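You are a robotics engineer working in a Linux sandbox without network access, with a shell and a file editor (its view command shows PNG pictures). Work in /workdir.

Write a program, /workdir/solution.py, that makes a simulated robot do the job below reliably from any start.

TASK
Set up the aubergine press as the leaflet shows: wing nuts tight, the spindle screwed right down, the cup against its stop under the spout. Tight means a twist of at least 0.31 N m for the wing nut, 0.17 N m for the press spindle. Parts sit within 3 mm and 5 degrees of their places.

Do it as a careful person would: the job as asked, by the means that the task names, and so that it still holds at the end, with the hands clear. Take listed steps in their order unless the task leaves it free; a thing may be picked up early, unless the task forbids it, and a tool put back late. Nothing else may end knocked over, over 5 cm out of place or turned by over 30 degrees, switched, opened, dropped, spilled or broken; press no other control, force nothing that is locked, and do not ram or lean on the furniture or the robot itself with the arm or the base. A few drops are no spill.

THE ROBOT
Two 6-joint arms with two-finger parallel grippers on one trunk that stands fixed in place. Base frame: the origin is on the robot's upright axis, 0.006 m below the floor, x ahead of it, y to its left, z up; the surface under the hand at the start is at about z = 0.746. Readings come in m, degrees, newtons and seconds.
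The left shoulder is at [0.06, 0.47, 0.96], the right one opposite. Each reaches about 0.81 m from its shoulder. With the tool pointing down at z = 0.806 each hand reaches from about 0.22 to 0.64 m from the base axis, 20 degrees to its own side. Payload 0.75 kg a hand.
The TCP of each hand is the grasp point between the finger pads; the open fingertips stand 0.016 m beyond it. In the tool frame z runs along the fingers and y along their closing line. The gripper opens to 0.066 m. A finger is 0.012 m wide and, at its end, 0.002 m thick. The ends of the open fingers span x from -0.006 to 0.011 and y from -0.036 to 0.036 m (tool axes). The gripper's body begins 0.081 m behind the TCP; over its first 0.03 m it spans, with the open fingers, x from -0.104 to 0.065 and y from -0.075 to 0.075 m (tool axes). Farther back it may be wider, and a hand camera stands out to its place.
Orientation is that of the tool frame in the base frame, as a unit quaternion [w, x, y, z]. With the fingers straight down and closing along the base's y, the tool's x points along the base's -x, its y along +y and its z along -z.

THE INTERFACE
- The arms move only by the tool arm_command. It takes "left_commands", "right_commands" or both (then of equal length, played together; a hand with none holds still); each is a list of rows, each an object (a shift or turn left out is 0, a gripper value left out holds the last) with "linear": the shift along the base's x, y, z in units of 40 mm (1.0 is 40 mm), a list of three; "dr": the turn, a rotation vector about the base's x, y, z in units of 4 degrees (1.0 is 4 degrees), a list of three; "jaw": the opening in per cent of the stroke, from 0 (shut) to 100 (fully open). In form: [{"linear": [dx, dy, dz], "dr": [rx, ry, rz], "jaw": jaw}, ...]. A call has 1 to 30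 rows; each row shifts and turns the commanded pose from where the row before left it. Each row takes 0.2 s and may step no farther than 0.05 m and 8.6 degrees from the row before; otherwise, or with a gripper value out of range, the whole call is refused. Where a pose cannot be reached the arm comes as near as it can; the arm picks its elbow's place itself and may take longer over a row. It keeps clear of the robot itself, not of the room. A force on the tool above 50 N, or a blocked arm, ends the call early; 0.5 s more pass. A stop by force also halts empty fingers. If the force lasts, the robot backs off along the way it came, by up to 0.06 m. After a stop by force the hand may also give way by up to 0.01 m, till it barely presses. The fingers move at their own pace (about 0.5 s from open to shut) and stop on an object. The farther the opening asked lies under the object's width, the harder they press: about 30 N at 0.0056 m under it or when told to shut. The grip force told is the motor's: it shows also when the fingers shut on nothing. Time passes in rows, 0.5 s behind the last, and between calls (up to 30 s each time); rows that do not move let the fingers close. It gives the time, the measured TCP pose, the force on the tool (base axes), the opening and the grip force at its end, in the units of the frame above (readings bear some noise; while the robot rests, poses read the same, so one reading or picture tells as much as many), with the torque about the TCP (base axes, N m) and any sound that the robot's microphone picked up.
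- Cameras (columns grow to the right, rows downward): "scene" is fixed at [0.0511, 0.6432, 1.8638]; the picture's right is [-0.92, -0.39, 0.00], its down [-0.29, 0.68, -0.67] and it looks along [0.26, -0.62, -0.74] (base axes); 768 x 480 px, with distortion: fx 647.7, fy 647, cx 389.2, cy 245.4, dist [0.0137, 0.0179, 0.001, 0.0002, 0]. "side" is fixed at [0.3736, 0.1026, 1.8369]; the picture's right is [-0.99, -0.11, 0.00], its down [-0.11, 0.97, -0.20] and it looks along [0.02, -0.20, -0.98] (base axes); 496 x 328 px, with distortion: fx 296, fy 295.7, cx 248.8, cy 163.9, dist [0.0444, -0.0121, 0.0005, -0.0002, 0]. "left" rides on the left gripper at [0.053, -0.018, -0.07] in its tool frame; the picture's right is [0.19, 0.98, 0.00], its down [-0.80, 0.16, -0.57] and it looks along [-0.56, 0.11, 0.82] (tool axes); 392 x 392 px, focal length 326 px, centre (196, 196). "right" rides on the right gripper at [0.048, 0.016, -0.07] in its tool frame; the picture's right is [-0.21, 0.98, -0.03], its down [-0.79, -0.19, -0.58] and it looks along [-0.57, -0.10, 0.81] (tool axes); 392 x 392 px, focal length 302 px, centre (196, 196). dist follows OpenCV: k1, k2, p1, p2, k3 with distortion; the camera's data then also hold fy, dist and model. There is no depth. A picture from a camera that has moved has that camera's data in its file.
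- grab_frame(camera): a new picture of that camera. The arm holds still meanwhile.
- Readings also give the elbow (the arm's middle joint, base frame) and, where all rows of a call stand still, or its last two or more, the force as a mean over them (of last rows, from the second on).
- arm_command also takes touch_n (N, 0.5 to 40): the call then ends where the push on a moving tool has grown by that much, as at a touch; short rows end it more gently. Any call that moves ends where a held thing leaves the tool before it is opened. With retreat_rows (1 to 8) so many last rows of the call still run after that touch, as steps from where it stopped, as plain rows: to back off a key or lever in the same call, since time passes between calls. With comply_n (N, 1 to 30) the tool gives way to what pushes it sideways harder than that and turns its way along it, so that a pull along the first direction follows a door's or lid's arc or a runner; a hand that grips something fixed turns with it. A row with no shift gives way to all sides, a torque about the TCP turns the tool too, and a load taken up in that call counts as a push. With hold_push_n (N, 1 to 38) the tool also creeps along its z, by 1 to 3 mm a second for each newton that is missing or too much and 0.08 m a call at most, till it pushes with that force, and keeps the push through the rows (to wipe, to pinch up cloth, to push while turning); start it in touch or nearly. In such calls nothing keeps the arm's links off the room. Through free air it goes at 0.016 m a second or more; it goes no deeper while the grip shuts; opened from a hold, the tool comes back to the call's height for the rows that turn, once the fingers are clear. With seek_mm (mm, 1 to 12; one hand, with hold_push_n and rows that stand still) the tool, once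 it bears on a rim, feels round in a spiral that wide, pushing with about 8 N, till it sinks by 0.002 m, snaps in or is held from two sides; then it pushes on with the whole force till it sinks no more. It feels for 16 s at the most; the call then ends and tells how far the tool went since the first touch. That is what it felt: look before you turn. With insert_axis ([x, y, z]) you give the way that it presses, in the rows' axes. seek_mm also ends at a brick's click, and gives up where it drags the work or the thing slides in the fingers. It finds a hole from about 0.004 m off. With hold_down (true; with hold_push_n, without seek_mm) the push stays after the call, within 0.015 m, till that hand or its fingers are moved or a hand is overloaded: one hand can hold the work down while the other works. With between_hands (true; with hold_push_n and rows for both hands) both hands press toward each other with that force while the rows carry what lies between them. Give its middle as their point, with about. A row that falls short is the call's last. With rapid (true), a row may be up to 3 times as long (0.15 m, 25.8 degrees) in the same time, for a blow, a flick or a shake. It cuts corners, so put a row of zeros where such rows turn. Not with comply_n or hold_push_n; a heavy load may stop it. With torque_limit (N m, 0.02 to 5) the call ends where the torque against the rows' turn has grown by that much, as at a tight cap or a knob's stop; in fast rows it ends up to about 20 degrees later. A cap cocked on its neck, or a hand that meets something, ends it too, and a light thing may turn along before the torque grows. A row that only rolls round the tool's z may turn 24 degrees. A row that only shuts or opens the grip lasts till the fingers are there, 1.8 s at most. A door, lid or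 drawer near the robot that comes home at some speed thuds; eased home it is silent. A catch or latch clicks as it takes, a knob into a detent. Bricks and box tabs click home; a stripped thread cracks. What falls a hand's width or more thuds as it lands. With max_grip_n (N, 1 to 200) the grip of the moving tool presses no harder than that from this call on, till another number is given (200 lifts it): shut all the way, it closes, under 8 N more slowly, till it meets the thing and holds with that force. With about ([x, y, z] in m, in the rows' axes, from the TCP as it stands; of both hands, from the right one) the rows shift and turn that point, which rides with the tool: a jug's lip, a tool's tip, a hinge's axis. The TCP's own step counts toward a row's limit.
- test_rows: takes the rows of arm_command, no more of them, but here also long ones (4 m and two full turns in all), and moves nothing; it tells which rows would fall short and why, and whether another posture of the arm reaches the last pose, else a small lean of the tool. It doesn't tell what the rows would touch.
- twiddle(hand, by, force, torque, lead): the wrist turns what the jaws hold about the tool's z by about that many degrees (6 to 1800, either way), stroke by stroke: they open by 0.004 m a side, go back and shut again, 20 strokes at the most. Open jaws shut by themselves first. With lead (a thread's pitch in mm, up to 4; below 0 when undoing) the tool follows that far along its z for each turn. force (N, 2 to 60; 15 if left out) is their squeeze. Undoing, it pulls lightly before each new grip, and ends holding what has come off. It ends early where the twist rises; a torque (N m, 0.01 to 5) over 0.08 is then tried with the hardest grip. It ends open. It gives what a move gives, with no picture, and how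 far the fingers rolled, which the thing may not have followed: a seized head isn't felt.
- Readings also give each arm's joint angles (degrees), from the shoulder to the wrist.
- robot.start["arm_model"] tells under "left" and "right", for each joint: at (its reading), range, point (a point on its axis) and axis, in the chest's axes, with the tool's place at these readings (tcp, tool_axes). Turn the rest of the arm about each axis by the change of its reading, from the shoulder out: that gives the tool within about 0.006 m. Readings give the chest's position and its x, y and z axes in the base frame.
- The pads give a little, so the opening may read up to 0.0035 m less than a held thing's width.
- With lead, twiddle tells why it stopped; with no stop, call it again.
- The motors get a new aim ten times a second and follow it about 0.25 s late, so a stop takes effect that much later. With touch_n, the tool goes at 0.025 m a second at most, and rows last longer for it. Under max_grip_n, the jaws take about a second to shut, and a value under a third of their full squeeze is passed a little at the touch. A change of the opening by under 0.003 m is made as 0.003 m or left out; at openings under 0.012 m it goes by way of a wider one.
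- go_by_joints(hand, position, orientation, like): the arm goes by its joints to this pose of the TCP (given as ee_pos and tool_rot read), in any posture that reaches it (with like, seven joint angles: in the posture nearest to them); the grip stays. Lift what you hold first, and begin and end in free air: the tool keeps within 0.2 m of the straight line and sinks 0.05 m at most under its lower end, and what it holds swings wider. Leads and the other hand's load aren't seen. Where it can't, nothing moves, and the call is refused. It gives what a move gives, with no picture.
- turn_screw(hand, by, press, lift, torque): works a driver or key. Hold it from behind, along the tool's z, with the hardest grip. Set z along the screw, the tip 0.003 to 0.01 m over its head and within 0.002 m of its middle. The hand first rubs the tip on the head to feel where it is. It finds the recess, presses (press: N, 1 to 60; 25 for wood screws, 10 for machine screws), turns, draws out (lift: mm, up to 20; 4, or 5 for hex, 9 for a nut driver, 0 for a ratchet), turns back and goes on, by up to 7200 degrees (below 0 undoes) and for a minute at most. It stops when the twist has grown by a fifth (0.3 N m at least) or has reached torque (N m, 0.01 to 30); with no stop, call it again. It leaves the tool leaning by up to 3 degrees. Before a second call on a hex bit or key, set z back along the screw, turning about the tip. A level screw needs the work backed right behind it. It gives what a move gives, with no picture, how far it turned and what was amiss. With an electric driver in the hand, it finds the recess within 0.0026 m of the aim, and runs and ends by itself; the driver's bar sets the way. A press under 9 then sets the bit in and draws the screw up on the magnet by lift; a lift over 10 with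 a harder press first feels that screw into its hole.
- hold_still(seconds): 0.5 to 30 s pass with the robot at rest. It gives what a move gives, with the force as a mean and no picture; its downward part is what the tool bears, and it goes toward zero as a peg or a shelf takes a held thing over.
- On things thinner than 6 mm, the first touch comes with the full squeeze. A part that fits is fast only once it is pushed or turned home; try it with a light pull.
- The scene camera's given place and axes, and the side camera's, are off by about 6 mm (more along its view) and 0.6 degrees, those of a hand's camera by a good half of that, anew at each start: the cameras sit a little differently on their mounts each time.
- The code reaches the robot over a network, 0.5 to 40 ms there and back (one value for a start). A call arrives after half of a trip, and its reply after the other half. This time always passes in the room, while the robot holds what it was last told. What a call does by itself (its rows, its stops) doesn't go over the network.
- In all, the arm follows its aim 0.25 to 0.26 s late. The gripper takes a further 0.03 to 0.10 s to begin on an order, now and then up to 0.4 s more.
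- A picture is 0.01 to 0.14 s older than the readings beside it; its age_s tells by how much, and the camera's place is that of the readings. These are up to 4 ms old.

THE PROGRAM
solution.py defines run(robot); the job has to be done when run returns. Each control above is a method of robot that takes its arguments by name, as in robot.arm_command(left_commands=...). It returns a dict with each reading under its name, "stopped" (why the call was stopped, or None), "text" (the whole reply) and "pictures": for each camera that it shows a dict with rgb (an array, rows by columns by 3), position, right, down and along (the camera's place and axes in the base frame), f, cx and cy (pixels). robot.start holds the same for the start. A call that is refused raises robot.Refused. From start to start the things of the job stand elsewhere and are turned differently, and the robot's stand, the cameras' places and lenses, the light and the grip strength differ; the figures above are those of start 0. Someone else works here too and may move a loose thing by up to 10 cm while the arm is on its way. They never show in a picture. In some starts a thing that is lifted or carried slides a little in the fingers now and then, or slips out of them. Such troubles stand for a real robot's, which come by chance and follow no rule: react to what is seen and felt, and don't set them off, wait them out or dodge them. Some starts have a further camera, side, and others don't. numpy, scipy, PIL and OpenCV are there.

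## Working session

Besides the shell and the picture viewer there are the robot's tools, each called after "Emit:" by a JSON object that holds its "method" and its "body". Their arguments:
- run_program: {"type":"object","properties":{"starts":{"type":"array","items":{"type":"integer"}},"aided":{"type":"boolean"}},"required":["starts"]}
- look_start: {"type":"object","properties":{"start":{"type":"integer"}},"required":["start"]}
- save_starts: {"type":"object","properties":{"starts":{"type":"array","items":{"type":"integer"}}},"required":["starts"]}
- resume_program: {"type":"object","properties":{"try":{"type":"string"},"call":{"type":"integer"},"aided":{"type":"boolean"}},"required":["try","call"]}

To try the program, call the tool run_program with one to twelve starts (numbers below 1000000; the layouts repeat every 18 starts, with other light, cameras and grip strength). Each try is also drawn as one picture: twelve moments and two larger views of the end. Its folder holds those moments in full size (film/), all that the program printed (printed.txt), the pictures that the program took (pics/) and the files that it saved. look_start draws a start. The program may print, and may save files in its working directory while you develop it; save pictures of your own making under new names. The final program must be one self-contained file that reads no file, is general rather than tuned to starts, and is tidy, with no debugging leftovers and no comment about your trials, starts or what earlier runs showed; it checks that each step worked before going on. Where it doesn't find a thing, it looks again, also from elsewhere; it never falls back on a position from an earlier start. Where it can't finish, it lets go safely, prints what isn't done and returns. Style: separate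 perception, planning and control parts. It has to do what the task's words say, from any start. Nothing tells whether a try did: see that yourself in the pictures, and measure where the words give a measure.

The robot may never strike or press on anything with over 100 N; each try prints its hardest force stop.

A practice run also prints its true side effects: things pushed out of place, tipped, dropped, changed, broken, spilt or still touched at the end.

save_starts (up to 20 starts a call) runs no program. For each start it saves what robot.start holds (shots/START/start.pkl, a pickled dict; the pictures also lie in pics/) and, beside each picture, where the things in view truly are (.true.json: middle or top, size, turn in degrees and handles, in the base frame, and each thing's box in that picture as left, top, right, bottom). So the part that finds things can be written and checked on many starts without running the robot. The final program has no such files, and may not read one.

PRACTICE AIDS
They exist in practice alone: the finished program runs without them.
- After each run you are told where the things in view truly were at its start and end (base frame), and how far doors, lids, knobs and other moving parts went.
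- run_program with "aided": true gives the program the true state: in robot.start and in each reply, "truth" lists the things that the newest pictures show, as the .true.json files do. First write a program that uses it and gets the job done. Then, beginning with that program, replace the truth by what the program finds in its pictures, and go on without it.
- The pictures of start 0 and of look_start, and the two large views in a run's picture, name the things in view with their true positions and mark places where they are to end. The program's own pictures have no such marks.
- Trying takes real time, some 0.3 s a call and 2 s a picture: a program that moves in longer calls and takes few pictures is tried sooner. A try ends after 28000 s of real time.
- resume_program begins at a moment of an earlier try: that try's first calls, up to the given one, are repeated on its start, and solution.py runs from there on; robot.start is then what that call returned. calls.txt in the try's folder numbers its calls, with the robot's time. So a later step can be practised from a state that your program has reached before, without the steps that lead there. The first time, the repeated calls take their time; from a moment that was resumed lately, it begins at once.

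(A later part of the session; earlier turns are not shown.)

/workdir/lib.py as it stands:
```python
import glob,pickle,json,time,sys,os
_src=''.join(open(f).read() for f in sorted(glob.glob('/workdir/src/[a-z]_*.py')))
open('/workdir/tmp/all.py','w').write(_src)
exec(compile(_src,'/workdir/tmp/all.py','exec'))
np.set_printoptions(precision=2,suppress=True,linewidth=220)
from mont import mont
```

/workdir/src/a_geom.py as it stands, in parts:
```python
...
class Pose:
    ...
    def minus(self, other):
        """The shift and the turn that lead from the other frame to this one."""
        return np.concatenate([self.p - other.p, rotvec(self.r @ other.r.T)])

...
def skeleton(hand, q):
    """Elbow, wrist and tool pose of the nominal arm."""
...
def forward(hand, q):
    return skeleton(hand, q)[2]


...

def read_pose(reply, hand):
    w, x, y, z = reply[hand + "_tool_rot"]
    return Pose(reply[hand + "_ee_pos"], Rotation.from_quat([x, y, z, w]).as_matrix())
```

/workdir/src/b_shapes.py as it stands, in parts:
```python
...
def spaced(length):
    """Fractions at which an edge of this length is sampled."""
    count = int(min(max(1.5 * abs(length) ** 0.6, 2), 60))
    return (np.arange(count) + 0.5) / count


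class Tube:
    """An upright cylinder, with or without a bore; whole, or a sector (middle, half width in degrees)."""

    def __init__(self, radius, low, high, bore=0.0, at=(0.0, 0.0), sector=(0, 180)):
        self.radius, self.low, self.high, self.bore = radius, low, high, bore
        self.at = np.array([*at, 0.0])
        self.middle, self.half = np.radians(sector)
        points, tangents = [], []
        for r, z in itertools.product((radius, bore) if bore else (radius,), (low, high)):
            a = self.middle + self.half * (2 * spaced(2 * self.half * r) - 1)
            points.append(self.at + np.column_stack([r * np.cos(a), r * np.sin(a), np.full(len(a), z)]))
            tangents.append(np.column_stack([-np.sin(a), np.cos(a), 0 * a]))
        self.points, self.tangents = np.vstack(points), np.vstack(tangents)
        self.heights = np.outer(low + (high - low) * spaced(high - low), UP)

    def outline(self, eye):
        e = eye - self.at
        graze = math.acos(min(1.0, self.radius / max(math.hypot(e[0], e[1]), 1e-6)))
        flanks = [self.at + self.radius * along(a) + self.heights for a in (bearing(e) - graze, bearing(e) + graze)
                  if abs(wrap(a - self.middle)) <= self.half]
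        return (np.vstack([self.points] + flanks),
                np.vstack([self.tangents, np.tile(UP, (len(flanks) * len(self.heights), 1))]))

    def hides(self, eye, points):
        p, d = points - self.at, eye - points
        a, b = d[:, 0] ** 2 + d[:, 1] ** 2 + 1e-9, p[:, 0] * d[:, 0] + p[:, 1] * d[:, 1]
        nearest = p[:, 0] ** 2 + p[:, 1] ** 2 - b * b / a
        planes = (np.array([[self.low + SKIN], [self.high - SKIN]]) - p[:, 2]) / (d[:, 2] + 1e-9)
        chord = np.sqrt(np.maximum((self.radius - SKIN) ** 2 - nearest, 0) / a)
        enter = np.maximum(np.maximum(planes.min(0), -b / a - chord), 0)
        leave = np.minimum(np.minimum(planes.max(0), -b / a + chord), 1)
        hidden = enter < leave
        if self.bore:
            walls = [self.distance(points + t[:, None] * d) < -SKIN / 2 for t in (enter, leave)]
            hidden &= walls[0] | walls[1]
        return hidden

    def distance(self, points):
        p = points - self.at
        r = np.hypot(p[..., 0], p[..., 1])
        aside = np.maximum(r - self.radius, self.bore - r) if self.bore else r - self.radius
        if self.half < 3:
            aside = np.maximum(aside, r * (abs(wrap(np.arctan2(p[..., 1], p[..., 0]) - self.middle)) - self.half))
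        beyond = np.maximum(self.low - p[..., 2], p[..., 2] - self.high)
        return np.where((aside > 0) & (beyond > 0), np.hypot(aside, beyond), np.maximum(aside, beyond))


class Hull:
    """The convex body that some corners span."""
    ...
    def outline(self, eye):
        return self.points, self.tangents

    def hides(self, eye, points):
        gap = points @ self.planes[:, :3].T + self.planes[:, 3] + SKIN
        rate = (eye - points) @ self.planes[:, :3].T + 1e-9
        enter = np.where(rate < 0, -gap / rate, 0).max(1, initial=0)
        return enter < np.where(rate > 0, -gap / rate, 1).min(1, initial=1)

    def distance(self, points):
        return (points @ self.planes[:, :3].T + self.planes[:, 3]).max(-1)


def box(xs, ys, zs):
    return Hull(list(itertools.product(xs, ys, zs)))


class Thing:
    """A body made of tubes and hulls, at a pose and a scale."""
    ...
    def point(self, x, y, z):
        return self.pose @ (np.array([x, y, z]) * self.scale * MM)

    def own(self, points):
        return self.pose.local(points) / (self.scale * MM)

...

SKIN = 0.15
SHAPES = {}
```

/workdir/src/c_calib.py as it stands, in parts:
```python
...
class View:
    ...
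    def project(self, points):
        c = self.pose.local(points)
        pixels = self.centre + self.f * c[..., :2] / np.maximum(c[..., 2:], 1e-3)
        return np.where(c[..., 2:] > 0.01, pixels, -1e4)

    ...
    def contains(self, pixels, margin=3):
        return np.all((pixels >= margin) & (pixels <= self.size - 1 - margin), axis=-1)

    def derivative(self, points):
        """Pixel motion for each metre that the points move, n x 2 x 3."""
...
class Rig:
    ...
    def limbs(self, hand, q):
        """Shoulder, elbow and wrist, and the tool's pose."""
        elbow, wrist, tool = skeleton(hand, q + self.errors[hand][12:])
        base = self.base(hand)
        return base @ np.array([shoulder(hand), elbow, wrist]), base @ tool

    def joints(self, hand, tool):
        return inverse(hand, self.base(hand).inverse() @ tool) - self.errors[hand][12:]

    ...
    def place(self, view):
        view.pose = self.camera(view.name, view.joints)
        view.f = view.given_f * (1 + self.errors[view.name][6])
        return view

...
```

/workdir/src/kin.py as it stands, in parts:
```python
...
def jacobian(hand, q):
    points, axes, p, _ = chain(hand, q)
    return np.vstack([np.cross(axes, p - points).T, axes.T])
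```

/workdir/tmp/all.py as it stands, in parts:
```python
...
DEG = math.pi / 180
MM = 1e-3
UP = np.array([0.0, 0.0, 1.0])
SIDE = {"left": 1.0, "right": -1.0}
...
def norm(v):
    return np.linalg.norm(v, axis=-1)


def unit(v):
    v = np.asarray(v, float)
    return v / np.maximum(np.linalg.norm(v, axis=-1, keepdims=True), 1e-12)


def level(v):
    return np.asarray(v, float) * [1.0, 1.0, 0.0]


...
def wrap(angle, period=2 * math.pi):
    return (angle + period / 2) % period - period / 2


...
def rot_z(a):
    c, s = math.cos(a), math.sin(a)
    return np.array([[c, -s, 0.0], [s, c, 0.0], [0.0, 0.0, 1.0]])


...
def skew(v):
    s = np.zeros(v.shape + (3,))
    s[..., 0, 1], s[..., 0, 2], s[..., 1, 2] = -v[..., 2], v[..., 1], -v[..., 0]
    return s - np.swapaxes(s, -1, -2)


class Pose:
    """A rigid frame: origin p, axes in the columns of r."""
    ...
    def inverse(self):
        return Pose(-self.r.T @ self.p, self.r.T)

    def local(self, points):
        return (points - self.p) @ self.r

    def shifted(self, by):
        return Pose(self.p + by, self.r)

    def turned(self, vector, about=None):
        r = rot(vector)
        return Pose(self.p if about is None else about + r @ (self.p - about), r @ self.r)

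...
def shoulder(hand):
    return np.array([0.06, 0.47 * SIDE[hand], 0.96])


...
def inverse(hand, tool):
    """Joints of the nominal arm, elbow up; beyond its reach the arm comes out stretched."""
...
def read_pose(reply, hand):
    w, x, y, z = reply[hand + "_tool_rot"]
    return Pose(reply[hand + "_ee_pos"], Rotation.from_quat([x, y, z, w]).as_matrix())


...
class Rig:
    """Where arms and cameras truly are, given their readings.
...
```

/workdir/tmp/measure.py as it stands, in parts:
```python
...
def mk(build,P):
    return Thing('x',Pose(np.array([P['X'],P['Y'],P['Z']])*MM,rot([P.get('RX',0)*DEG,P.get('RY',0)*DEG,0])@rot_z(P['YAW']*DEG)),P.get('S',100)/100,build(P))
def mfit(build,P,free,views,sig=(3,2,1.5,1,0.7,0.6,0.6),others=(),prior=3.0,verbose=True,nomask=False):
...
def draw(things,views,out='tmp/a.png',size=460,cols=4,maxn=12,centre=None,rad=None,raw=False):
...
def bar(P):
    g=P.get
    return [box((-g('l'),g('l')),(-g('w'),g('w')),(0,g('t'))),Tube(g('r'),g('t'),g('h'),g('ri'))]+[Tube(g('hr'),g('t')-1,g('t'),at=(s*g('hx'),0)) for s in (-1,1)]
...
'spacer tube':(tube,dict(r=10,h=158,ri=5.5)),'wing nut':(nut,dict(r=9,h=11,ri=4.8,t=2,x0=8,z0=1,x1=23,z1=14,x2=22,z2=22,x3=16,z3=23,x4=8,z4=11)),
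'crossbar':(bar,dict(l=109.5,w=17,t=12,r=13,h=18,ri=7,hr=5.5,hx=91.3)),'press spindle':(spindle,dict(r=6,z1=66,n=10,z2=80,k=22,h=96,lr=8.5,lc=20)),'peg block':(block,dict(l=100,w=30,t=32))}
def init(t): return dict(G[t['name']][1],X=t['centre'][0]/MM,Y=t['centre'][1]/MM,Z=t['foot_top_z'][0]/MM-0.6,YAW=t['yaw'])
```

```bash
cd /workdir && python3 - <<'EOF'
s=open('src/b_shapes.py').read()
s=s.replace('''    """An upright cylinder, with or without a bore; whole, or a sector (middle, half width in degrees)."""

    def __init__(self, radius, low, high, bore=0.0, at=(0.0, 0.0), sector=(0, 180)):
        self.radius, self.low, self.high, self.bore = radius, low, high, bore
''','''    """An upright cylinder. It may have a bore, have six lobes, or be a sector (middle, half width in degrees)."""

    def __init__(self, radius, low, high, bore=0.0, at=(0.0, 0.0), sector=(0, 180), lobes=0.0):
        self.radius, self.low, self.high, self.bore, self.lobes = radius, low, high, bore, lobes
''')
s=s.replace('''            points.append(self.at + np.column_stack([r * np.cos(a), r * np.sin(a), np.full(len(a), z)]))
            tangents.append(np.column_stack([-np.sin(a), np.cos(a), 0 * a]))
''','''            outward = np.column_stack([np.cos(a), np.sin(a), 0 * a])
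            points.append(self.at + (r + lobes * np.cos(6 * a))[:, None] * outward + z * UP)
            tangents.append(unit(r * np.cross(UP, outward) - 6 * lobes * np.sin(6 * a)[:, None] * outward))
''')
s=s.replace('''        self.heights = np.outer(low + (high - low) * spaced(high - low), UP)
''','''        self.heights = np.outer(low + (high - low) * spaced(high - low), UP)
''')
s=s.replace("if abs(wrap(a - self.middle)) <= self.half]","if abs(wrap(a - self.middle)) <= self.half and not self.lobes]")
s=s.replace('''        aside = np.maximum(r - self.radius, self.bore - r) if self.bore else r - self.radius
''','''        aside = np.maximum(r - self.radius, self.bore - r) if self.bore else r - self.radius - self.lobes
''')
s=s[:s.index('SKIN = 0.15')]+'''def press_shape():
    solids = [box((-141.3, 80.5), (-116.1, 116.1), (0, PLATE_TOP)), Tube(45, PLATE_TOP, 67),
              Tube(72.4, 67, 86.5, 69.4, sector=(0, 170)), Tube(69.4, 67, DISH_FLOOR),
              box((-93.3, -69), (-10.4, 10.4), (67, DISH_FLOOR)),
              Tube(33.2, PLATE_TOP, 22.6, 28.0, at=(CUP_PLACE, 0), sector=(0, 90))]
    for s in (-1, 1):
        solids += [Tube(3.7, PLATE_TOP, THREAD_TOP, at=(0, s * ROD_OFFSET)),
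                   Tube(3.0, THREAD_TOP, ROD_TOP, at=(0, s * ROD_OFFSET)),
                   box((-93.3, -71), (s * 10.4, s * 13.0), (67, 81.5))]
    return solids + [Tube(56, DISH_FLOOR, 77, 52, sector=(a, 11)) for a in (45, 135, 225, 315)]


def wing(side):
    return Hull([(side * x, y, z) for x, z in ((8, 1), (23, 14), (22, 22), (16, 23), (8, 11)) for y in (-2, 2)])


def finger_shape(side, sections):
    return Hull([(x, side * y, z) for z, xs, ys in sections for x in xs for y in ys])


SKIN = 0.15
PLATE_TOP, DISH_FLOOR, THREAD_TOP, ROD_TOP, ROD_OFFSET, CUP_PLACE = 15.0, 70.0, 196.0, 200.0, 91.3, -108.0
SHAPES = {
    "press": press_shape(),
    "basket": [Tube(48.5, 0, 81, 46.5), Tube(46.5, 0, 50)],
    "plunger": [Tube(44, 0, 12), Tube(14, 12, 46)],
    "tube": [Tube(10.1, 0, 158, 5.5)],
    "crossbar": [box((-109.5, 109.5), (-17.2, 17.2), (0, 12.2)), Tube(13, 12.2, 18.2, 7)]
    + [Tube(5.5, 11, 12.2, at=(s * ROD_OFFSET, 0)) for s in (-1, 1)],
    "nut": [Tube(9, 0, 11, 4.8), wing(-1), wing(1)],
    "spindle": [Tube(6, 0, 66), Tube(10, 66, 80), Tube(26, 80, 96, lobes=2.4)],
    "cup": [Tube(27.5, 0, 41, 25.5), Tube(25.5, 0, 2)],
    "block": [box((-101, 101), (-30.4, 30.4), (0, 32.5))],
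    "leaflet": [Hull([(x, y, z) for x, z in ((-97, 0), (97, 0), (40, 268)) for y in (-212, 212)])],
    "gripper": [box((-19, 21), (-76, 76), (-106, -77)), box((-32, 28), (-28, 28), (-215, -106)),
                box((-107, -32), (-23, 23), (-146, -89))],
    "link": [Tube(33, -25, 325)],
}
FINGER_SECTIONS = ((16, (-2, 8.5), (0, 1.5)), (-35, (-13, 19), (3.5, 22)), (-55, (-24, 31), (5.5, 26)),
                   (-80, (-17, 24), (6, 26)))
FINGERS = {s: [finger_shape(s, FINGER_SECTIONS[:2]), finger_shape(s, FINGER_SECTIONS[1:])] for s in (-1, 1)}
'''
open('src/b_shapes.py','w').write(s)
s=open('src/c_calib.py').read()
s=s.replace('''    def joints(self, hand, tool):''','''    def bodies(self, hand, q, opening):
        """The arm as things: two fingers, the gripper and two links."""
        hinges, tool = self.limbs(hand, q)
        things = [Thing("finger", tool @ Pose([0, s * opening / 2, 0]), solids=FINGERS[s]) for s in FINGERS]
        things.append(Thing("gripper", tool))
        across = unit(np.cross(UP, hinges[2] - hinges[0]))
        for start, way in zip(hinges, unit(np.diff(hinges, axis=0))):
            things.append(Thing("link", Pose(start, np.column_stack([np.cross(across, way), across, way]))))
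        return things

    def joints(self, hand, tool):''')
open('src/c_calib.py','w').write(s)
EOF
cat > src/d_vision.py <<'EOF'


# ======================================================================================
# Perception: finding things and fitting their shapes to the edges in the pictures
# ======================================================================================

EDGE_BINS = 8
KEY_HEIGHTS = {"press": (PLATE_TOP, 86.5), "basket": (81,), "plunger": (12, 46), "tube": (158,), "crossbar": (12.2,),
               "nut": (11, 22), "spindle": (96,), "cup": (41,), "block": (32.5,), "leaflet": (0, 268)}
SYMMETRY = {"press": 360, "leaflet": 360, "crossbar": 180, "block": 180, "nut": 180, "spindle": 60}


def levelled(view):
    """The picture at a standard brightness."""
    image = view.rgb.astype(np.float32)
    return cv2.GaussianBlur(image * np.float32(170 / max(np.percentile(image[::4, ::4].max(-1), 85), 30)), (0, 0), 0.6)


def slopes(image):
    return cv2.Scharr(image, -1, 1, 0, scale=1 / 32), cv2.Scharr(image, -1, 0, 1, scale=1 / 32)


def edge_field(image):
    """For each pixel the edge's strength (0 to 1) times the cosine and sine of twice its normal's angle."""
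    gx, gy = slopes(image)
    xx, yy, xy = (cv2.transform(a * b, np.ones((1, 3))) for a, b in ((gx, gx), (gy, gy), (gx, gy)))
    size = np.sqrt(xx + yy) + 1e-3
    return cv2.merge([xx - yy, 2 * xy]) / (size * (size + 12))[..., None]


def edge_pyramid(view):
    """Edge strength by direction, pooled ever more coarsely."""
    if "pyramid" not in view.cache:
        angles = 2 * math.pi * np.arange(EDGE_BINS) / EDGE_BINS
        maps = edge_field(levelled(view)) @ np.array([np.cos(angles), np.sin(angles)], np.float32)
        maps, view.cache["pyramid"] = np.clip(255 * maps, 0, 255).astype(np.uint8), []
        for _ in range(4):
            view.cache["pyramid"].append(cv2.GaussianBlur(maps, (0, 0), 0.6))
            maps = np.ascontiguousarray(cv2.dilate(maps, np.ones((3, 3)))[::2, ::2])
    return view.cache["pyramid"]


def edge_peaks(view, pixels, normals, reach):
    """Offsets and strengths of the edges that lie along each normal."""
    offsets = np.arange(-reach, reach + 0.01, 0.5)
    places = (pixels[:, None] + offsets[:, None] * normals[:, None]).astype(np.float32)
    if "slopes" not in view.cache:
        view.cache["slopes"] = slopes(levelled(view))
    gx, gy = (cv2.remap(g, places, None, cv2.INTER_CUBIC) for g in view.cache["slopes"])
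    nx, ny = normals[:, None, :1], normals[:, None, 1:]
    g = np.maximum(norm(gx * nx + gy * ny) - norm(gy * nx - gx * ny), 0)
    before, here, after = g[:, :-2], g[:, 1:-1], g[:, 2:]
    fine = np.clip(0.5 * (before - after) / np.minimum(before - 2 * here + after, -1e-6), -0.5, 0.5)
    return offsets[1:-1] + 0.5 * fine, ((here >= before) & (here > after)) * here ** 2 / (here ** 2 + 25)


def arm_screens(rig, view):
    """The parts of the robot that may hide something in this view."""
    return [body for hand in SIDE for body in rig.bodies(hand, view.joints[hand], view.openings[hand])
            if hand != view.name or body.kind == "finger"]


def unscreened(rig, view):
    """A mask of the pixels that do not show the robot."""
    if "unscreened" not in view.cache:
        grid = np.stack(np.meshgrid(*(np.arange(1.5, n, 4) for n in view.size)), -1)
        rays = view.rays(grid.reshape(-1, 2))
        hidden = np.any([b.hides(view.pose.p, view.pose.p + 3 * rays) for b in arm_screens(rig, view)], axis=0)
        hidden = cv2.resize(hidden.reshape(grid.shape[:2]).astype(np.float32), tuple(map(int, view.size)))
        view.cache["unscreened"] = cv2.erode((hidden < 0.1).astype(np.uint8), np.ones((7, 7)),
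                                             borderType=cv2.BORDER_CONSTANT, borderValue=0)
    return view.cache["unscreened"]


def leeway(shift_mm, turn_deg, scale=0.0):
    return np.array([*np.multiply(shift_mm, MM), *np.radians(turn_deg), scale]) + 1e-7


class EdgeFit:
    """Fits a thing's pose, and perhaps its scale, to the edges in some views.

    The spread tells how far the guess may be off. A thing in a hand is given and fitted in that
    hand's tool frame, and turns about the grasp point.
    """

    def __init__(self, rig, guess, views, spread, others=(), hand=None):
        self.rig, self.guess, self.views, self.spread, self.others = rig, guess, views, spread, others
        self.frames = [rig.tool(hand, v.joints[hand]) if hand else Pose() for v in views]
        self.pivot = np.zeros(3) if hand else guess.pose.p
        self.change, self.covariance = np.zeros(7), np.diag(spread ** 2)
        self.quality, self.count = 0.0, 0
        self.search()
        for width in (1.3, 0.9, 0.7):
            self.refine(width)

    @property
    def thing(self):
        pose = self.guess.pose.turned(self.change[3:6], self.pivot).shifted(self.change[:3])
        return self.guess.at(pose, self.guess.scale * (1 + self.change[6]))

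    def samples(self):
        """For each view that shows the thing: pixels, normals, and how the pixels follow the seven values."""
        thing = self.thing
        for view, frame in zip(self.views, self.frames):
            points, tangents = thing.at(frame @ thing.pose).outline(view.pose.p)
            pixels = view.project(points)
            seen = view.contains(pixels)
            seen[seen] = unscreened(self.rig, view)[tuple(pixels[seen].round().astype(int).T[::-1])] > 0
            for other in self.others:
                seen[seen] = ~other.hides(view.pose.p, points[seen])
            if seen.sum() >= 8:
                d, p = view.derivative(points[seen]), frame.local(points[seen])
                normals = unit((d @ tangents[seen, :, None])[..., 0])[:, ::-1] * [1, -1]
                motion = np.concatenate([np.tile(np.eye(3), (len(p), 1, 1)), -skew(p - self.pivot - self.change[:3]),
                                         (p - thing.pose.p)[..., None]], 2)
                yield view, pixels[seen], normals, d @ frame.r @ motion

    def search(self):
        """Tries many poses and breeds the best, from coarse to fine."""
        random = np.random.default_rng(0)
        samples = [(view, *(a[::1 + len(pixels) // 120] for a in (pixels, normals, motion)))
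                   for view, pixels, normals, motion in self.samples()]
        best = np.zeros((1, 7))
        for width in np.geomspace(1.2, 0.06, 7):
            tries = best[random.integers(len(best), size=500)] + width * random.standard_normal((500, 7))
            tries = np.vstack([best, tries])
            score, count = 0.0, 10
            for view, pixels, normals, motion in samples:
                motion = motion * self.spread
                coarse = int(np.clip(math.log2(0.6 * width * norm(motion).mean() + 1e-9), 0, 3))
                maps = edge_pyramid(view)[coarse]
                at = ((pixels[..., None] + motion @ tries.T) / 2 ** coarse + 0.5).astype(int)
                bins = np.round(np.arctan2(normals[:, 1], normals[:, 0]) * EDGE_BINS / math.pi).astype(int) % EDGE_BINS
                score += maps[at[:, 1].clip(0, maps.shape[0] - 1), at[:, 0].clip(0, maps.shape[1] - 1),
                              bins[:, None]].sum(0) / 255
                count += len(pixels)
            best = tries[np.argsort(0.002 * (tries ** 2).sum(1) - score / count)[:25]]
        self.change = best[0] * self.spread

    def refine(self, width):
        """Draws the outline to the edges within the width (pixels); each view may be a little off as a whole."""
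        terms = [(*edge_peaks(view, pixels, normals, 4), normals, (normals[:, None] @ motion)[:, 0], np.zeros(2))
                 for view, pixels, normals, motion in self.samples()]
        step = np.zeros(7)
        for _ in range(5):
            h, g, hits = np.diag(self.spread ** -2.0), -self.change / self.spread ** 2, 0.0
            shifts = []
            for offsets, strengths, normals, motion, shift in terms:
                pull = strengths * np.exp(-0.5 * ((offsets - (motion @ step + normals @ shift)[:, None]) / width) ** 2)
                pull /= pull.sum(1, keepdims=True) + 0.25
                hits += pull.sum()
                rows = np.hstack([motion, normals])
                a, b = (rows.T * pull.sum(1)) @ rows, rows.T @ (pull * offsets).sum(1)
                gain = np.linalg.solve(a[7:, 7:] + np.eye(2) / 0.3 ** 2, np.column_stack([a[7:, :7], b[7:]]))
                h, g = h + a[:7, :7] - a[:7, 7:] @ gain[:, :7], g + b[:7] - a[:7, 7:] @ gain[:, 7]
                shifts.append(gain)
            self.covariance = np.linalg.inv(h)
            step = self.covariance @ g
            for term, gain in zip(terms, shifts):
                term[4][:] = gain[:, 7] - gain[:, :7] @ step
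        self.change = self.change + step
        self.count = sum(len(term[0]) for term in terms)
        self.quality = hits / (0.8 * self.count + 10)


class TableMap:
    """The edges of several views laid over each other at given heights, to tell where a thing may be."""

    CELL, CORNER, CELLS = 1.5 * MM, np.array([0.17, -0.68]), (580, 860)

    def __init__(self, rig, views):
        self.rig, self.views, self.fields = rig, views, {}

    def field(self, z):
        key = round(z / (2 * MM))
        if key not in self.fields:
            total, count = np.zeros(self.CELLS[::-1] + (2,), np.float32), np.zeros(self.CELLS[::-1], np.float32)
            for view in self.views:
                lens = np.array([[view.f, 0, view.centre[0]], [0, view.f, view.centre[1]], [0, 0, 1]])
                plane = np.column_stack([[self.CELL, 0, 0], [0, self.CELL, 0], [*self.CORNER, z] - view.pose.p])
                warp, flags = lens @ view.pose.r.T @ plane, cv2.INTER_LINEAR | cv2.WARP_INVERSE_MAP
                seen = cv2.warpPerspective(unscreened(self.rig, view), warp, self.CELLS, flags=flags)
                seen *= np.add.outer(*(warp[2, i] * np.arange(self.CELLS[i]) for i in (1, 0))) > -warp[2, 2]
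                x, y, w, h = cv2.boundingRect(seen)
                if min(w, h) > 8:
                    image = cv2.warpPerspective(levelled(view), warp @ [[1, 0, x], [0, 1, y], [0, 0, 1]], (w, h),
                                                flags=flags)
                    total[y:y + h, x:x + w] += edge_field(image) * seen[y:y + h, x:x + w, None]
                    count += seen
            self.fields[key] = cv2.GaussianBlur(total / (count[..., None] + 1), (0, 0), 0.8)
        return self.fields[key]

    def match(self, thing, yaw):
        """How well the thing's level edges agree with the map at each place."""
        points, tangents = thing.at(Pose(r=rot_z(yaw))).outline(50 * UP)
        half = int(norm(level(points)).max() / self.CELL) + 2
        score, count = 0.0, 0
        for height in np.array(KEY_HEIGHTS[thing.kind]) * thing.scale * MM:
            chosen = (abs(points[:, 2] - height) < 5 * MM) & (abs(tangents[:, 2]) < 0.9)
            twice = 2 * np.arctan2(tangents[chosen, 1], tangents[chosen, 0])
            kernel = np.zeros((2 * half + 1, 2 * half + 1, 2), np.float32)
            cells = (points[chosen, :2] / self.CELL).round().astype(int) + half
            np.add.at(kernel, (cells[:, 1], cells[:, 0]), -np.column_stack([np.cos(twice), np.sin(twice)]))
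            field = self.field(thing.pose.p[2] + height)
            score += sum(cv2.filter2D(field[..., i], -1, kernel[..., i], borderType=cv2.BORDER_CONSTANT)
                         for i in (0, 1))
            count += chosen.sum()
        return score / count

    def candidates(self, thing, yaws, count):
        """The likeliest poses of an upright thing whose height and scale are known."""
        best, best_yaw = np.full(self.CELLS[::-1], -1.0), np.zeros(self.CELLS[::-1])
        for yaw in yaws:
            score = self.match(thing, yaw)
            best_yaw[score > best] = yaw
            best = np.maximum(best, score)
        rows, columns = np.nonzero((best == ndimage.maximum_filter(best, 15)) & (best > 0.02))
        order = np.argsort(-best[rows, columns])[:count]
        return [thing.at(Pose([*(self.CORNER + self.CELL * np.array([c, r])), thing.pose.p[2]], rot_z(best_yaw[r, c])))
                for r, c in zip(rows[order], columns[order])]
EOF
cat > tmp/det.py <<'EOF'
from measure import *
for s in map(int,sys.argv[1:]):
    rig,views,truth=pickle.load(open(f'tmp/cal{s}.pkl','rb'))
    V=views[:2]+views[2::3]
    for v in V: v.cache={}
    t=time.time(); tm=TableMap(rig,V); F=[]
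    for sc in (0.92,0.99):
        for c in tm.candidates(Thing('press',Pose([0,0,rig.table]),sc),np.radians(np.arange(-40,41,5)),1):
            f=EdgeFit(rig,c,V,leeway((4,4,1),(0,0,4),0.03)); F.append(f); print('  ',c.pose.p/MM,f.thing.pose.p/MM,f.thing.pose.yaw/DEG,f.thing.scale,f.quality,time.time()-t)
    pr=max(F,key=lambda f:f.quality).thing
    print([(t['name'],t['centre'][:2]) for t in truth])
    for kind,z,ys,n in (('basket',0,[0],2),('plunger',0,[0],2),('cup',0,[0],2),('tube',32.5,[0],3),('spindle',5,range(0,60,15),2),('block',0,range(0,180,3),2),('crossbar',0,range(0,180,3),2),('nut',0,range(0,180,15),5)):
        t=time.time(); C=tm.candidates(Thing(kind,Pose([0,0,rig.table+z*MM*pr.scale]),pr.scale),np.radians(list(ys)),n); t1=time.time()
        F=[EdgeFit(rig,c,V,leeway((3,3,0.7),(0,0,8 if kind in('nut','spindle') else 2)),[pr]) for c in C]
        print(kind,'%.1f %.1f'%(t1-t,time.time()-t1),' | '.join('%s %.0f q%.2f'%(f.thing.pose.p[:2]/MM,f.thing.pose.yaw/DEG,f.quality) for f in F))
EOF
python3 tmp/det.py 0 7
```

```text
   [ 525.5  -162.5   745.41] [ 533.09 -173.26  745.96] -11.181262858187774 0.9997098227557933 0.753834991867788 2.6089279651641846
   [ 533.   -173.    745.41] [ 533.1  -173.27  745.95] -11.181242155590203 0.9997348392856715 0.7536299417968809 4.176987171173096
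[('press basket', [0.42, 0.106]), ('wooden plunger', [0.544, 0.041]), ('spacer tube', [0.493, -0.374]), ('spacer tube', [0.516, -0.437]), ('crossbar', [0.285, -0.41]), ('drip cup', [0.663, 0.167]), ('wing nut', [0.497, 0.165]), ('wing nut', [0.646, 0.079]), ('press spindle', [0.585, -0.49])]
basket 0.3 0.3 [420.59 102.74] 0 q0.82 | [ 547.4  -195.93] -0 q0.21
plunger 0.5 0.3 [544.96  37.23] -0 q0.84 | [447.61  82.45] 0 q0.42
cup 0.3 0.3 [667.84 162.57] -0 q0.74 | [436.25 117.96] 0 q0.50
tube 0.2 0.4 [ 492.85 -378.85] -0 q0.79 | [ 515.34 -441.49] 0 q0.77 | [ 824.56 -300.42] 0 q0.34
spindle 0.4 0.2 [ 584.53 -494.7 ] 18 q0.58 | [ 740.19 -420.84] 0 q0.31
block 1.9 0.3 [ 542.23 -451.67] 134 q0.79 | [ 417.03 -147.79] 79 q0.47
crossbar 1.5 0.2 [ 284.95 -414.85] 71 q0.87 | [ 288.94 -403.55] 71 q0.61
nut 1.0 0.6 [ 388.74 -160.69] 78 q0.43 | [ 382.24 -197.83] 78 q0.44 | [408.47 -60.74] 78 q0.42 | [ 396.42 -122.27] 79 q0.43 | [ 399.7  -104.28] 79 q0.41
   [549.5  -93.5  741.55] [550.22 -94.39 741.31] -11.340425400372267 0.9134381550197529 0.7551921783698609 2.126769781112671
   [ 558.5  -104.    741.55] [550.24 -94.4  741.3 ] -11.341782986444823 0.913470098251962 0.7554397461060545 3.591736078262329
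[('press basket', [0.477, 0.168]), ('wooden plunger', [0.692, 0.196]), ('spacer tube', [0.604, -0.284]), ('spacer tube', [0.584, -0.33]), ('crossbar', [0.404, -0.312]), ('drip cup', [0.591, 0.082]), ('wing nut', [0.467, 0.257]), ('wing nut', [0.616, 0.209]), ('press spindle', [0.563, -0.411]), ('peg block', [0.584, -0.36])]
basket 0.2 0.3 [478.95 168.64] -0 q0.81 | [541.28 -75.03] 0 q0.30
plunger 0.4 0.3 [693.51 197.65] -0 q0.86 | [602.89  82.93] 0 q0.41
cup 0.2 0.3 [590.89  84.57] -0 q0.79 | [489.61 187.5 ] -0 q0.52
tube 0.2 0.3 [ 585.41 -329.53] 0 q0.81 | [ 605.3  -283.69] -0 q0.76 | [956.37  34.21] -0 q0.32
spindle 0.3 0.2 [ 563.81 -410.85] 31 q0.57 | [829.07  -7.88] 7 q0.29
block 1.5 0.3 [ 585.51 -359.52] 68 q0.81 | [445.71 -59.27] 79 q0.46
crossbar 1.4 0.3 [ 405.49 -312.12] 75 q0.86 | [ 411.16 -292.89] 75 q0.53
nut 0.8 0.6 [ 405.98 -141.63] 76 q0.46 | [427.63 -36.8 ] 76 q0.43 | [418.46 -81.3 ] 77 q0.39 | [434.25  -4.14] 79 q0.42 | [ 411.77 -114.91] 79 q0.42
```

```bash
cd /workdir && cat > tmp/lay.py <<'EOF'
from measure import *
K={'press basket':'basket','wooden plunger':'plunger','spacer tube':'tube','crossbar':'crossbar','drip cup':'cup','wing nut':'nut','press spindle':'spindle','peg block':'block'}
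L=[]
for s in range(18):
    st=pickle.load(open(f'shots/{s}/start.pkl','rb')); T={}
    for f in glob.glob(f'shots/{s}/pics/*.true.json'):
        for t in json.load(open(f))['things']: T[t['name'],tuple(t['centre'])]=t
    T=list(T.values()); bar=[t for t in T if t['name']=='crossbar'][0]; sc=bar['size'][0]/0.219; tz=bar['foot_top_z'][0]
    th=[Thing(K[t['name']],Pose([*t['centre'][:2],t['foot_top_z'][0]],rot_z(t['yaw']*DEG)),sc) for t in T]
    rig=Rig(st); q={h:inverse(h,read_pose(st,h)) for h in SIDE}; R=[]
    for cam in ('scene','side'):
        v=rig.view(cam,st['pictures'][cam],q,{h:0.066 for h in SIDE})
        F=[EdgeFit(rig,c,[v],leeway((4,4,0),(0,0,4))) for c in TableMap(rig,[v]).candidates(Thing('press',Pose([0,0,tz]),sc),np.radians(np.arange(-40,41,4)),2)]
        f=max(F,key=lambda f:f.quality*f.count)
        O=[(g.thing.pose.p-t.pose.p) for t in th if t.kind in('basket','plunger','crossbar') for g in [EdgeFit(rig,t,[v],leeway((15,15,0),(0,0,1)))] if g.quality>0.6]
        if O: R.append((f.quality*f.count,f.thing.at(f.thing.pose.shifted(-np.median(O,0)))))
    pr=max(R,key=lambda r:r[0])[1]; L.append((tz,[pr]+th))
    d=lambda p,h: norm(level(p-shoulder(h)))
    print(s,'%.3f'%sc,[(r[1].pose.p[:2]/MM).round() for r in R],'yaw %.0f'%(pr.pose.yaw/DEG),'| R:',np.array([d(pr.point(0,y,0),'right') for y in (-91,0,91)]),'L:',np.array([d(pr.point(0,y,0),'left') for y in (-91,0,91)]),' '.join('%s %.2f'%(t.kind[:3],d(t.pose.p,'left' if t.pose.p[1]>0 else 'right')) for t in th if t.kind!='block'))
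pickle.dump([(tz,[(t.kind,t.pose.p,t.pose.r,t.scale) for t in th]) for tz,th in L],open('tmp/layouts.pkl','wb'))
EOF
python3 tmp/lay.py | sed 's/array//g'
```

```text
0 1.000 [([ 532., -169.]), ([ 533., -168.])] yaw -11 | R: [0.5  0.56 0.63] L: [0.86 0.79 0.74] bas 0.51 plu 0.65 tub 0.44 tub 0.46 cro 0.23 cup 0.67 nut 0.53 nut 0.70 spi 0.53
1 0.936 [([552.,  26.]), ([553.,  23.])] yaw 2 | R: [0.64 0.7  0.76] L: [0.72 0.66 0.61] bas 0.42 plu 0.58 tub 0.58 tub 0.58 cro 0.38 cup 0.64 nut 0.48 nut 0.37 spi 0.51
2 0.995 [([577.,  11.]), ([578.,  20.])] yaw 2 | R: [0.65 0.71 0.77] L: [0.76 0.69 0.63] bas 0.44 plu 0.53 tub 0.59 tub 0.55 cro 0.35 cup 0.65 nut 0.39 nut 0.48 spi 0.53
3 0.995 [([555., -80.]), ([557., -79.])] yaw -7 | R: [0.57 0.63 0.7 ] L: [0.8  0.74 0.68] bas 0.50 plu 0.61 tub 0.52 tub 0.50 cro 0.35 cup 0.65 nut 0.58 nut 0.45 spi 0.50
4 0.991 [([ 578., -100.]), ([ 578., -102.])] yaw -9 | R: [0.58 0.64 0.7 ] L: [0.83 0.77 0.72] bas 0.52 plu 0.71 tub 0.58 tub 0.55 cro 0.36 cup 0.71 nut 0.48 nut 0.57 spi 0.54
5 0.995 [([551., -34.]), ([551., -34.])] yaw -4 | R: [0.6  0.66 0.72] L: [0.77 0.7  0.65] bas 0.50 plu 0.66 tub 0.55 tub 0.50 cro 0.33 cup 0.67 nut 0.55 nut 0.49 spi 0.48
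6 1.000 [([557., -13.]), ([557., -12.])] yaw -0 | R: [0.62 0.68 0.74] L: [0.76 0.69 0.63] bas 0.45 plu 0.68 tub 0.59 tub 0.61 cro 0.42 cup 0.53 nut 0.54 nut 0.43 spi 0.59
7 0.913 [([549., -95.]), ([549., -95.])] yaw -11 | R: [0.56 0.62 0.68] L: [0.8  0.75 0.7 ] bas 0.51 plu 0.69 tub 0.57 tub 0.54 cro 0.38 cup 0.66 nut 0.46 nut 0.61 spi 0.51
8 0.936 [([549., -68.]), ([ 946., -320.])] yaw -6 | R: [0.58 0.63 0.7 ] L: [0.79 0.73 0.67] bas 0.50 plu 0.64 tub 0.52 tub 0.58 cro 0.35 cup 0.64 nut 0.43 nut 0.48 spi 0.59
9 0.963 [([ 543., -125.]), ([ 542., -124.])] yaw -11 | R: [0.53 0.59 0.66] L: [0.83 0.77 0.71] bas 0.58 plu 0.73 tub 0.53 tub 0.52 cro 0.32 cup 0.71 nut 0.49 nut 0.50 spi 0.47
10 0.932 [([579.,  -5.]), ([578.,  -4.])] yaw -2 | R: [0.64 0.7  0.76] L: [0.76 0.7  0.65] bas 0.48 plu 0.61 tub 0.55 tub 0.56 cro 0.42 cup 0.68 nut 0.40 nut 0.60 spi 0.57
11 0.922 [([565., -55.]), ([564., -56.])] yaw -0 | R: [0.6  0.65 0.71] L: [0.79 0.73 0.67] bas 0.44 plu 0.68 tub 0.60 tub 0.58 cro 0.43 cup 0.59 nut 0.39 nut 0.52 spi 0.57
12 0.913 [([864., -66.]), ([563., -60.])] yaw -7 | R: [0.59 0.65 0.71] L: [0.79 0.73 0.68] bas 0.51 plu 0.70 tub 0.56 tub 0.55 cro 0.34 cup 0.58 nut 0.46 nut 0.60 spi 0.57
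13 0.954 [([551., -33.]), ([551., -31.])] yaw -5 | R: [0.6  0.66 0.72] L: [0.76 0.7  0.65] bas 0.46 plu 0.55 tub 0.56 tub 0.53 cro 0.40 cup 0.59 nut 0.42 nut 0.47 spi 0.56
14 0.954 [([551., -42.]), ([555., -30.])] yaw -3 | R: [0.6  0.66 0.73] L: [0.76 0.7  0.65] bas 0.49 plu 0.65 tub 0.51 tub 0.47 cro 0.37 cup 0.65 nut 0.39 nut 0.57 spi 0.45
15 0.954 [([565., -76.]), ([565., -75.])] yaw -7 | R: [0.58 0.64 0.71] L: [0.8  0.74 0.69] bas 0.53 plu 0.71 tub 0.55 tub 0.57 cro 0.41 cup 0.56 nut 0.47 nut 0.63 spi 0.56
16 1.009 [([559., -72.]), ([558., -71.])] yaw -4 | R: [0.58 0.64 0.7 ] L: [0.8  0.74 0.68] bas 0.50 plu 0.61 tub 0.57 tub 0.53 cro 0.37 cup 0.58 nut 0.45 nut 0.53 spi 0.52
17 0.973 [([ 338., -521.]), ([566., -16.])] yaw -1 | R: [0.62 0.68 0.74] L: [0.76 0.7  0.65] bas 0.50 plu 0.65 tub 0.63 tub 0.58 cro 0.39 cup 0.63 nut 0.43 nut 0.54 spi 0.52
```

```bash
cd /workdir && cat > src/g_control.py <<'EOF'


# ======================================================================================
# Control
# ======================================================================================

JAW_STROKE = 0.066
JOINT_SCATTER = np.array([0.06, 0.12, 0.25, 0.2, 0.2, 0.2]) * DEG
JOINT_PACE = np.array([3.0, 3.0, 4.0, 5.5, 5.0, 7.0]) * DEG


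class Link:
    """The line to the robot; keeps the newest readings."""

    def __init__(self, robot):
        self.robot, self.reply = robot, robot.start

    def call(self, name, **arguments):
        self.reply = getattr(self.robot, name)(**arguments)
        return self.reply

    def joints(self):
        return {hand: inverse(hand, read_pose(self.reply, hand)) for hand in SIDE}

    def openings(self):
        return {hand: self.reply[hand + "_opening"] for hand in SIDE}

    def picture(self, camera):
        return self.robot.grab_frame(camera=camera)["pictures"][camera]


class Halted(Trouble):
    """The robot ended a move early."""


class Arm:
    """Moves one soft arm. Each joint rests anywhere within a friction band about its aim, so the
    aim is led ahead to move a joint and set in the middle of the band to keep it still."""

    def __init__(self, link, rig, hand):
        self.link, self.rig, self.hand = link, rig, hand
        self.bias = np.zeros(6)
        self.aim = self.q - self.band(self.q)[0]

    @property
    def q(self):
        return inverse(self.hand, read_pose(self.link.reply, self.hand))

    @property
    def tool(self):
        return self.rig.tool(self.hand, self.q)

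    @property
    def opening(self):
        return self.link.reply[self.hand + "_opening"]

    def band(self, q):
        """The middle and the half width of each joint's band, from its aim."""
        elbow, wrist, tool = skeleton(self.hand, q)
        reach = norm(level(wrist + 0.1 * tool.r[:, 2] - shoulder(self.hand)))
        droop = 0.4 * jacobian(self.hand, q)[3:].T @ np.cross(UP, tool.r[:, 2])
        middle = np.array([0.0, 2.6 * reach, 0.32, droop[3], droop[4], 0.0])
        return middle * DEG + self.bias, np.array([0.16, 0.25 + 1.75 * reach, 0.45, 0.15, 0.2, 0.15]) * DEG

    def anchor(self):
        """Sets the commanded pose to a known one, since rows only tell changes."""
        aim = self.q - self.band(self.q)[0]
        pose = forward(self.hand, aim)
        x, y, z, w = Rotation.from_matrix(pose.r).as_quat()
        self.aim = aim
        try:
            self.link.call("go_by_joints", hand=self.hand, position=pose.p.tolist(), orientation=[w, x, y, z],
                           like=self.link.reply[self.hand + "_joint angles"])
        except self.link.robot.Refused:
            return False
        return True

    def send(self, aims, rest=1):
        """Plays these aims, one a row unless a step is too long for that."""
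        poses = [forward(self.hand, self.aim)]
        for before, aim in zip([self.aim] + aims, aims):
            step = forward(self.hand, aim).minus(poses[-1])
            pieces = 1 + int(max(norm(step[:3]) / 0.047, norm(step[3:]) / (8 * DEG)))
            poses += [forward(self.hand, q) for q in np.linspace(before, aim, pieces + 1)[1:]]
        steps = [b.minus(a) for a, b in zip(poses, poses[1:])] + [np.zeros(6)] * rest
        rows = [{"linear": (s[:3] / 0.04).tolist(), "dr": (s[3:] / (4 * DEG)).tolist()} for s in steps]
        self.aim = aims[-1]
        for i in range(0, len(rows), 30):
            stopped = self.link.call("arm_command", **{self.hand + "_commands": rows[i:i + 30]})["stopped"]
            if stopped:
                self.anchor()
                raise Halted(f"the {self.hand} arm was stopped: {stopped}")

    def follow(self, path, rest=2):
        """Takes the joints through these values, one a row."""
        path = np.array([self.q, *path])
        ways = np.clip(np.diff(path, axis=0) / (0.03 * DEG), -1, 1)
        aims = []
        for q, way in zip(path, [0.7 * ways[0], *ways]):
            middle, half = self.band(q)
            aims.append(q - middle + way * half)
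        self.send(aims, rest)

    def travel(self, route, pace=1.0):
        """Follows a finely spaced route, easing in and out."""
        route = np.array(route)
        done = np.concatenate([[0], np.cumsum(np.abs(np.diff(route, axis=0) / JOINT_PACE).max(1) + 1e-9)]) / pace
        rows = int(done[-1]) + 3
        speeds = np.minimum(np.minimum(np.arange(1, rows + 1), np.arange(rows, 0, -1)), 3)
        marks = done[-1] * np.cumsum(speeds) / speeds.sum()
        self.follow(np.column_stack([np.interp(marks, done, joint) for joint in route.T]))

    def slide(self, goal, pace=0.5):
        """Moves the tool in a straight line."""
        self.travel([self.rig.joints(self.hand, pose) for pose in straight(self.tool, goal, 16)], pace)

    def miss(self, goal, point):
        """How far this point of the tool frame, and the tool's turn, are from where the goal has them."""
        return (goal @ Pose(point)).minus(self.tool @ Pose(point))

    def nudge(self, goal, point, tolerance, push=0.0):
        """One small move toward the goal by as few joints as will do. The push turns the shoulder's aim
        on downward. Gives how far each joint ended from where it was expected."""
        q, miss = self.q, self.miss(goal, point) / tolerance
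        effect = jacobian(self.hand, q + self.rig.errors[self.hand][12:], point) / tolerance[:, None]
        steps = [np.linalg.lstsq(effect * chosen, miss, rcond=1e-6)[0] * chosen
                 for chosen in itertools.product((0, 1), (1,) if push else (0, 1), *[(0, 1)] * 4)]
        step = min(steps, key=lambda s: ((effect @ s - miss) ** 2).sum()
                   + ((effect * (s != 0) * (JOINT_SCATTER + 0.1 * abs(s))) ** 2).sum() * 0.5)
        middle, half = self.band(q)
        aim = q + step - middle + np.sign(step) * half
        if push:
            aim[1] = q[1] + max(step[1], 0.0) - middle[1] + half[1] + push
        self.send([aim])
        return self.q - q - step

    def settle(self, goal, point=(0.0, 0.0, 0.0), aside=1 * MM, height=2 * MM, turn=1 * DEG, tries=14):
        """Brings the tool to the goal in free air."""
        tolerance = np.array([aside, aside, height, turn, turn, turn])
        for attempt in range(tries):
            miss = self.miss(goal, point) / tolerance
            if max(norm(miss[:2]), abs(miss[2]), norm(miss[3:])) < 1 + attempt / tries:
                break
            self.bias = np.clip(self.bias + 0.4 * self.nudge(goal, point, tolerance), -2 * DEG, 2 * DEG)

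    def lower(self, goal, point=(0.0, 0.0, 0.0), step=4 * MM, firmness=1.3 * DEG, turn=1.5 * DEG):
        """Goes straight down until something bears the tool; gives the height left above the goal."""
        tolerance = np.array([0.6 * MM, 0.6 * MM, 1.5 * MM, turn, turn, turn])
        push, height = 0.0, -self.miss(goal, point)[2]
        while push < firmness and height > -6 * MM:
            self.nudge(goal.shifted(max(height - step, min(height, 0.0)) * UP), point, tolerance, push + 1e-6)
            sunk, height = height + self.miss(goal, point)[2], -self.miss(goal, point)[2]
            push = push + 0.45 * DEG if sunk < 0.7 * MM else max(push - 0.3 * DEG * (sunk > step), 0.0)
        return height

    def relax(self):
        """Stops pressing: sets each aim to where the joint is."""
        self.send([self.q - self.band(self.q)[0]])

    def jaws(self, opening, force=200):
        rows = [{"jaw": float(np.clip(100 * opening / JAW_STROKE, 0, 100))}, {"linear": [0, 0, 0]}]
        self.link.call("arm_command", max_grip_n=force, **{self.hand + "_commands": rows})
EOF
python3 - <<'EOF'
s=open('/workdir/src/a_geom.py').read()
s=s.replace('''def read_pose(reply, hand):''','''def jacobian(hand, q, point=(0.0, 0.0, 0.0)):
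    """How a point of the tool frame shifts, and the tool turns, with each joint."""
    elbow, wrist, tool = skeleton(hand, q)
    m = -SIDE[hand]
    across = rot_z(m * q[0])[:, 1]
    axes = np.array([m * UP, across, across, m * unit(wrist - elbow), tool.r @ rot_z(-m * q[5])[:, 1], m * tool.r[:, 2]])
    hinges = np.array([shoulder(hand), shoulder(hand), elbow, wrist, wrist, wrist])
    return np.hstack([np.cross(axes, tool @ point - hinges), axes]).T


def straight(start, goal, count):
    way = goal.minus(start)
    return [start.turned(t * way[3:]).shifted(t * way[:3]) for t in np.linspace(0, 1, count)]


def read_pose(reply, hand):''')
open('/workdir/src/a_geom.py','w').write(s)
s=open('/workdir/src/d_vision.py').read()
s=s.replace('''            total, count = np.zeros(self.CELLS[::-1] + (2,), np.float32), np.zeros(self.CELLS[::-1], np.float32)''','''            total, count = np.zeros(self.CELLS[::-1] + (3,), np.float32), np.zeros(self.CELLS[::-1], np.float32)''')
s=s.replace('''                    total[y:y + h, x:x + w] += edge_field(image) * seen[y:y + h, x:x + w, None]
''','''                    layers = np.dstack([edge_field(image), np.log((image[..., 1] + 10) / (image[..., 2] + 10))])
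                    total[y:y + h, x:x + w] += layers * seen[y:y + h, x:x + w, None]
''')
s=s.replace('''    def field(self, z):
''','''    def field(self, z):
        """The mean edge field, and the mean yellowness, in a level plane."""
''')
s=s.replace('''        return score / count

    def candidates(self, thing, yaws, count):
        """The likeliest poses of an upright thing whose height and scale are known."""
''','''        return score / count

    def brass(self, z):
        """How much yellower each place is than its surroundings."""
        yellow = cv2.GaussianBlur(self.field(z)[..., 2], (0, 0), 3)
        return cv2.morphologyEx(yellow, cv2.MORPH_TOPHAT, np.ones((25, 25)))

    def candidates(self, thing, yaws):
        """Poses of an upright thing whose height and scale are known, the likeliest first."""
''')
s=s[:s.index("        rows, columns = np.nonzero((best ==")]+'''        if thing.kind == "nut":
            best = best + self.brass(thing.pose.p[2] + 11 * MM * thing.scale)
        rows, columns = np.nonzero((best == ndimage.maximum_filter(best, 15)) & (best > 0.02))
        for i in np.argsort(-best[rows, columns]):
            place = self.CORNER + self.CELL * np.array([columns[i], rows[i]])
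            yield thing.at(Pose([*place, thing.pose.p[2]], rot_z(best_yaw[rows[i], columns[i]])))
'''
open('/workdir/src/d_vision.py','w').write(s)
s=open('/workdir/src/b_shapes.py').read()
s=s.replace('''    def hides(self, eye, points):
        e, p = self.own(eye), self.own(points)''','''    def hides(self, eye, points):
        e, p = self.own(eye), self.own(points)''')
s=s.replace('''    def distance(self, points):
        p = self.own(points)
        return np.min([s.distance(p) for s in self.solids], axis=0) * self.scale * MM
''','''    def distance(self, points):
        p = self.own(points)
        return np.min([s.distance(p) for s in self.solids], axis=0) * self.scale * MM

    def surface(self):
        """Points on the thing's edges and on its upright faces."""
        layers = [s.points for s in self.solids]
        layers += [level(s.points[::3]) + h for s in self.solids if isinstance(s, Tube) for h in s.heights[1::3]]
        return self.pose @ (np.vstack(layers) * self.scale * MM)
''')
open('/workdir/src/b_shapes.py','w').write(s)
EOF
cat > src/e_scene.py <<'EOF'


# ======================================================================================
# Perception: what stands where
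# ======================================================================================

PARTS = {"block": "block", "basket": "basket", "plunger": "plunger", "crossbar": "crossbar", "cup": "cup",
         "first tube": "tube", "second tube": "tube", "spindle": "spindle", "first nut": "nut", "second nut": "nut"}
FOOT_HEIGHT = {"tube": 32.5, "spindle": 5.0}
GOOD_FIT = {"press": 0.55, "leaflet": 0.4, "block": 0.58, "crossbar": 0.66, "basket": 0.55, "plunger": 0.55, "cup": 0.55,
            "tube": 0.5, "spindle": 0.45, "nut": 0.5}


def yaws_to_try(kind):
    period = SYMMETRY.get(kind)
    if period == 360:
        return np.radians(np.arange(-45, 46, 3))
    return np.radians(np.arange(0, period, 15 if kind in ("nut", "spindle") else 3)) if period else [0.0]


def upright_leeway(kind, shift_mm, scale=0.0):
    turn = 0 if kind not in SYMMETRY else 8 if kind in ("nut", "spindle") else 2
    return leeway((shift_mm, shift_mm, 0.6), (0.7 * (kind == "tube"),) * 2 + (turn,), scale)


class Scene:
    """The things that stand somewhere, by name, and those in the hands, in their tool frames."""

    def __init__(self, rig):
        self.rig, self.things, self.held = rig, {}, {}

    def others(self, name):
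        return [thing for other, thing in self.things.items() if other != name]

    def fit(self, name, guess, views, spread):
        """The fitted thing, or None if the views don't bear it out."""
        fit = EdgeFit(self.rig, guess, views, spread, self.others(name))
        return fit if fit.quality > GOOD_FIT[guess.kind] else None

    def vacant(self, name, guess):
        """Whether no other thing takes up that place."""
        middle = guess.surface().mean(0)
        return all(other.distance(middle) > 4 * MM for other in self.others(name))

    def search(self, name, guesses, table_map, allowed=lambda thing: True, scale_spread=0.0):
        """Looks all over the table for a thing that stands as high, and is as large, as one of the guesses."""
        fits = []
        for guess in guesses:
            candidates = table_map.candidates(guess, yaws_to_try(guess.kind))
            for candidate in itertools.islice((c for c in candidates if allowed(c) and self.vacant(name, c)), 3):
                fits.append(self.fit(name, candidate, table_map.views, upright_leeway(guess.kind, 4, scale_spread)))
        best = max(filter(None, fits), key=lambda fit: fit.quality * fit.count ** 0.1, default=None)
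        if best:
            self.things[name] = best.thing
        return best

    def search_all(self, views):
        """Looks for all that is not yet known; gives the names of the parts that are still missing."""
        table_map, floor = TableMap(self.rig, views), Pose(self.rig.table * UP)
        if "press" not in self.things:
            self.search("press", [Thing("press", floor, s) for s in (0.92, 1.0)], table_map, scale_spread=0.03)
        if "press" not in self.things:
            return ["press"]
        press = self.things["press"]
        if "leaflet" not in self.things:
            self.search("leaflet", [Thing("leaflet", floor, s) for s in (0.96, 1.0, 1.04)], table_map,
                        lambda thing: press.pose.local(thing.pose.p)[0] > 0.15, 0.02)
        for name, kind in PARTS.items():
            if name not in self.things:
                foot = floor.shifted(FOOT_HEIGHT.get(kind, 0.0) * press.scale * MM * UP)
                self.search(name, [Thing(kind, foot, press.scale)], table_map)
        return [name for name in PARTS if name not in self.things]
EOF
cat > tmp/m2.py <<'EOF'
from measure import *
rig,views,truth=pickle.load(open('tmp/cal0.pkl','rb'))
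def leaf(P): g=P.get; return [Hull([(x, y, z) for x, z in ((g('x0'), 0), (g('x1'), 0), (g('x2'), g('h'))) for y in (-g('w'), g('w'))])]
P=dict(x0=-97,x1=97,x2=97,h=268,w=212,X=828,Y=-256,Z=rig.table/MM,YAW=-21)
P=mfit(leaf,P,['X','Y','YAW','x2','h'],views,sig=(4,3,2,1,1))
draw(mk(leaf,P),views[:2]+views[20:60:8],size=400,maxn=4)
EOF
python3 tmp/m2.py
```

```text
n 5485 hit 0.86 rms 0.86 X=830.31(0.03) Y=-257.12(0.02) YAW=-21.37(0.01) x2=50.61(0.12) h=269.17(0.04)
```

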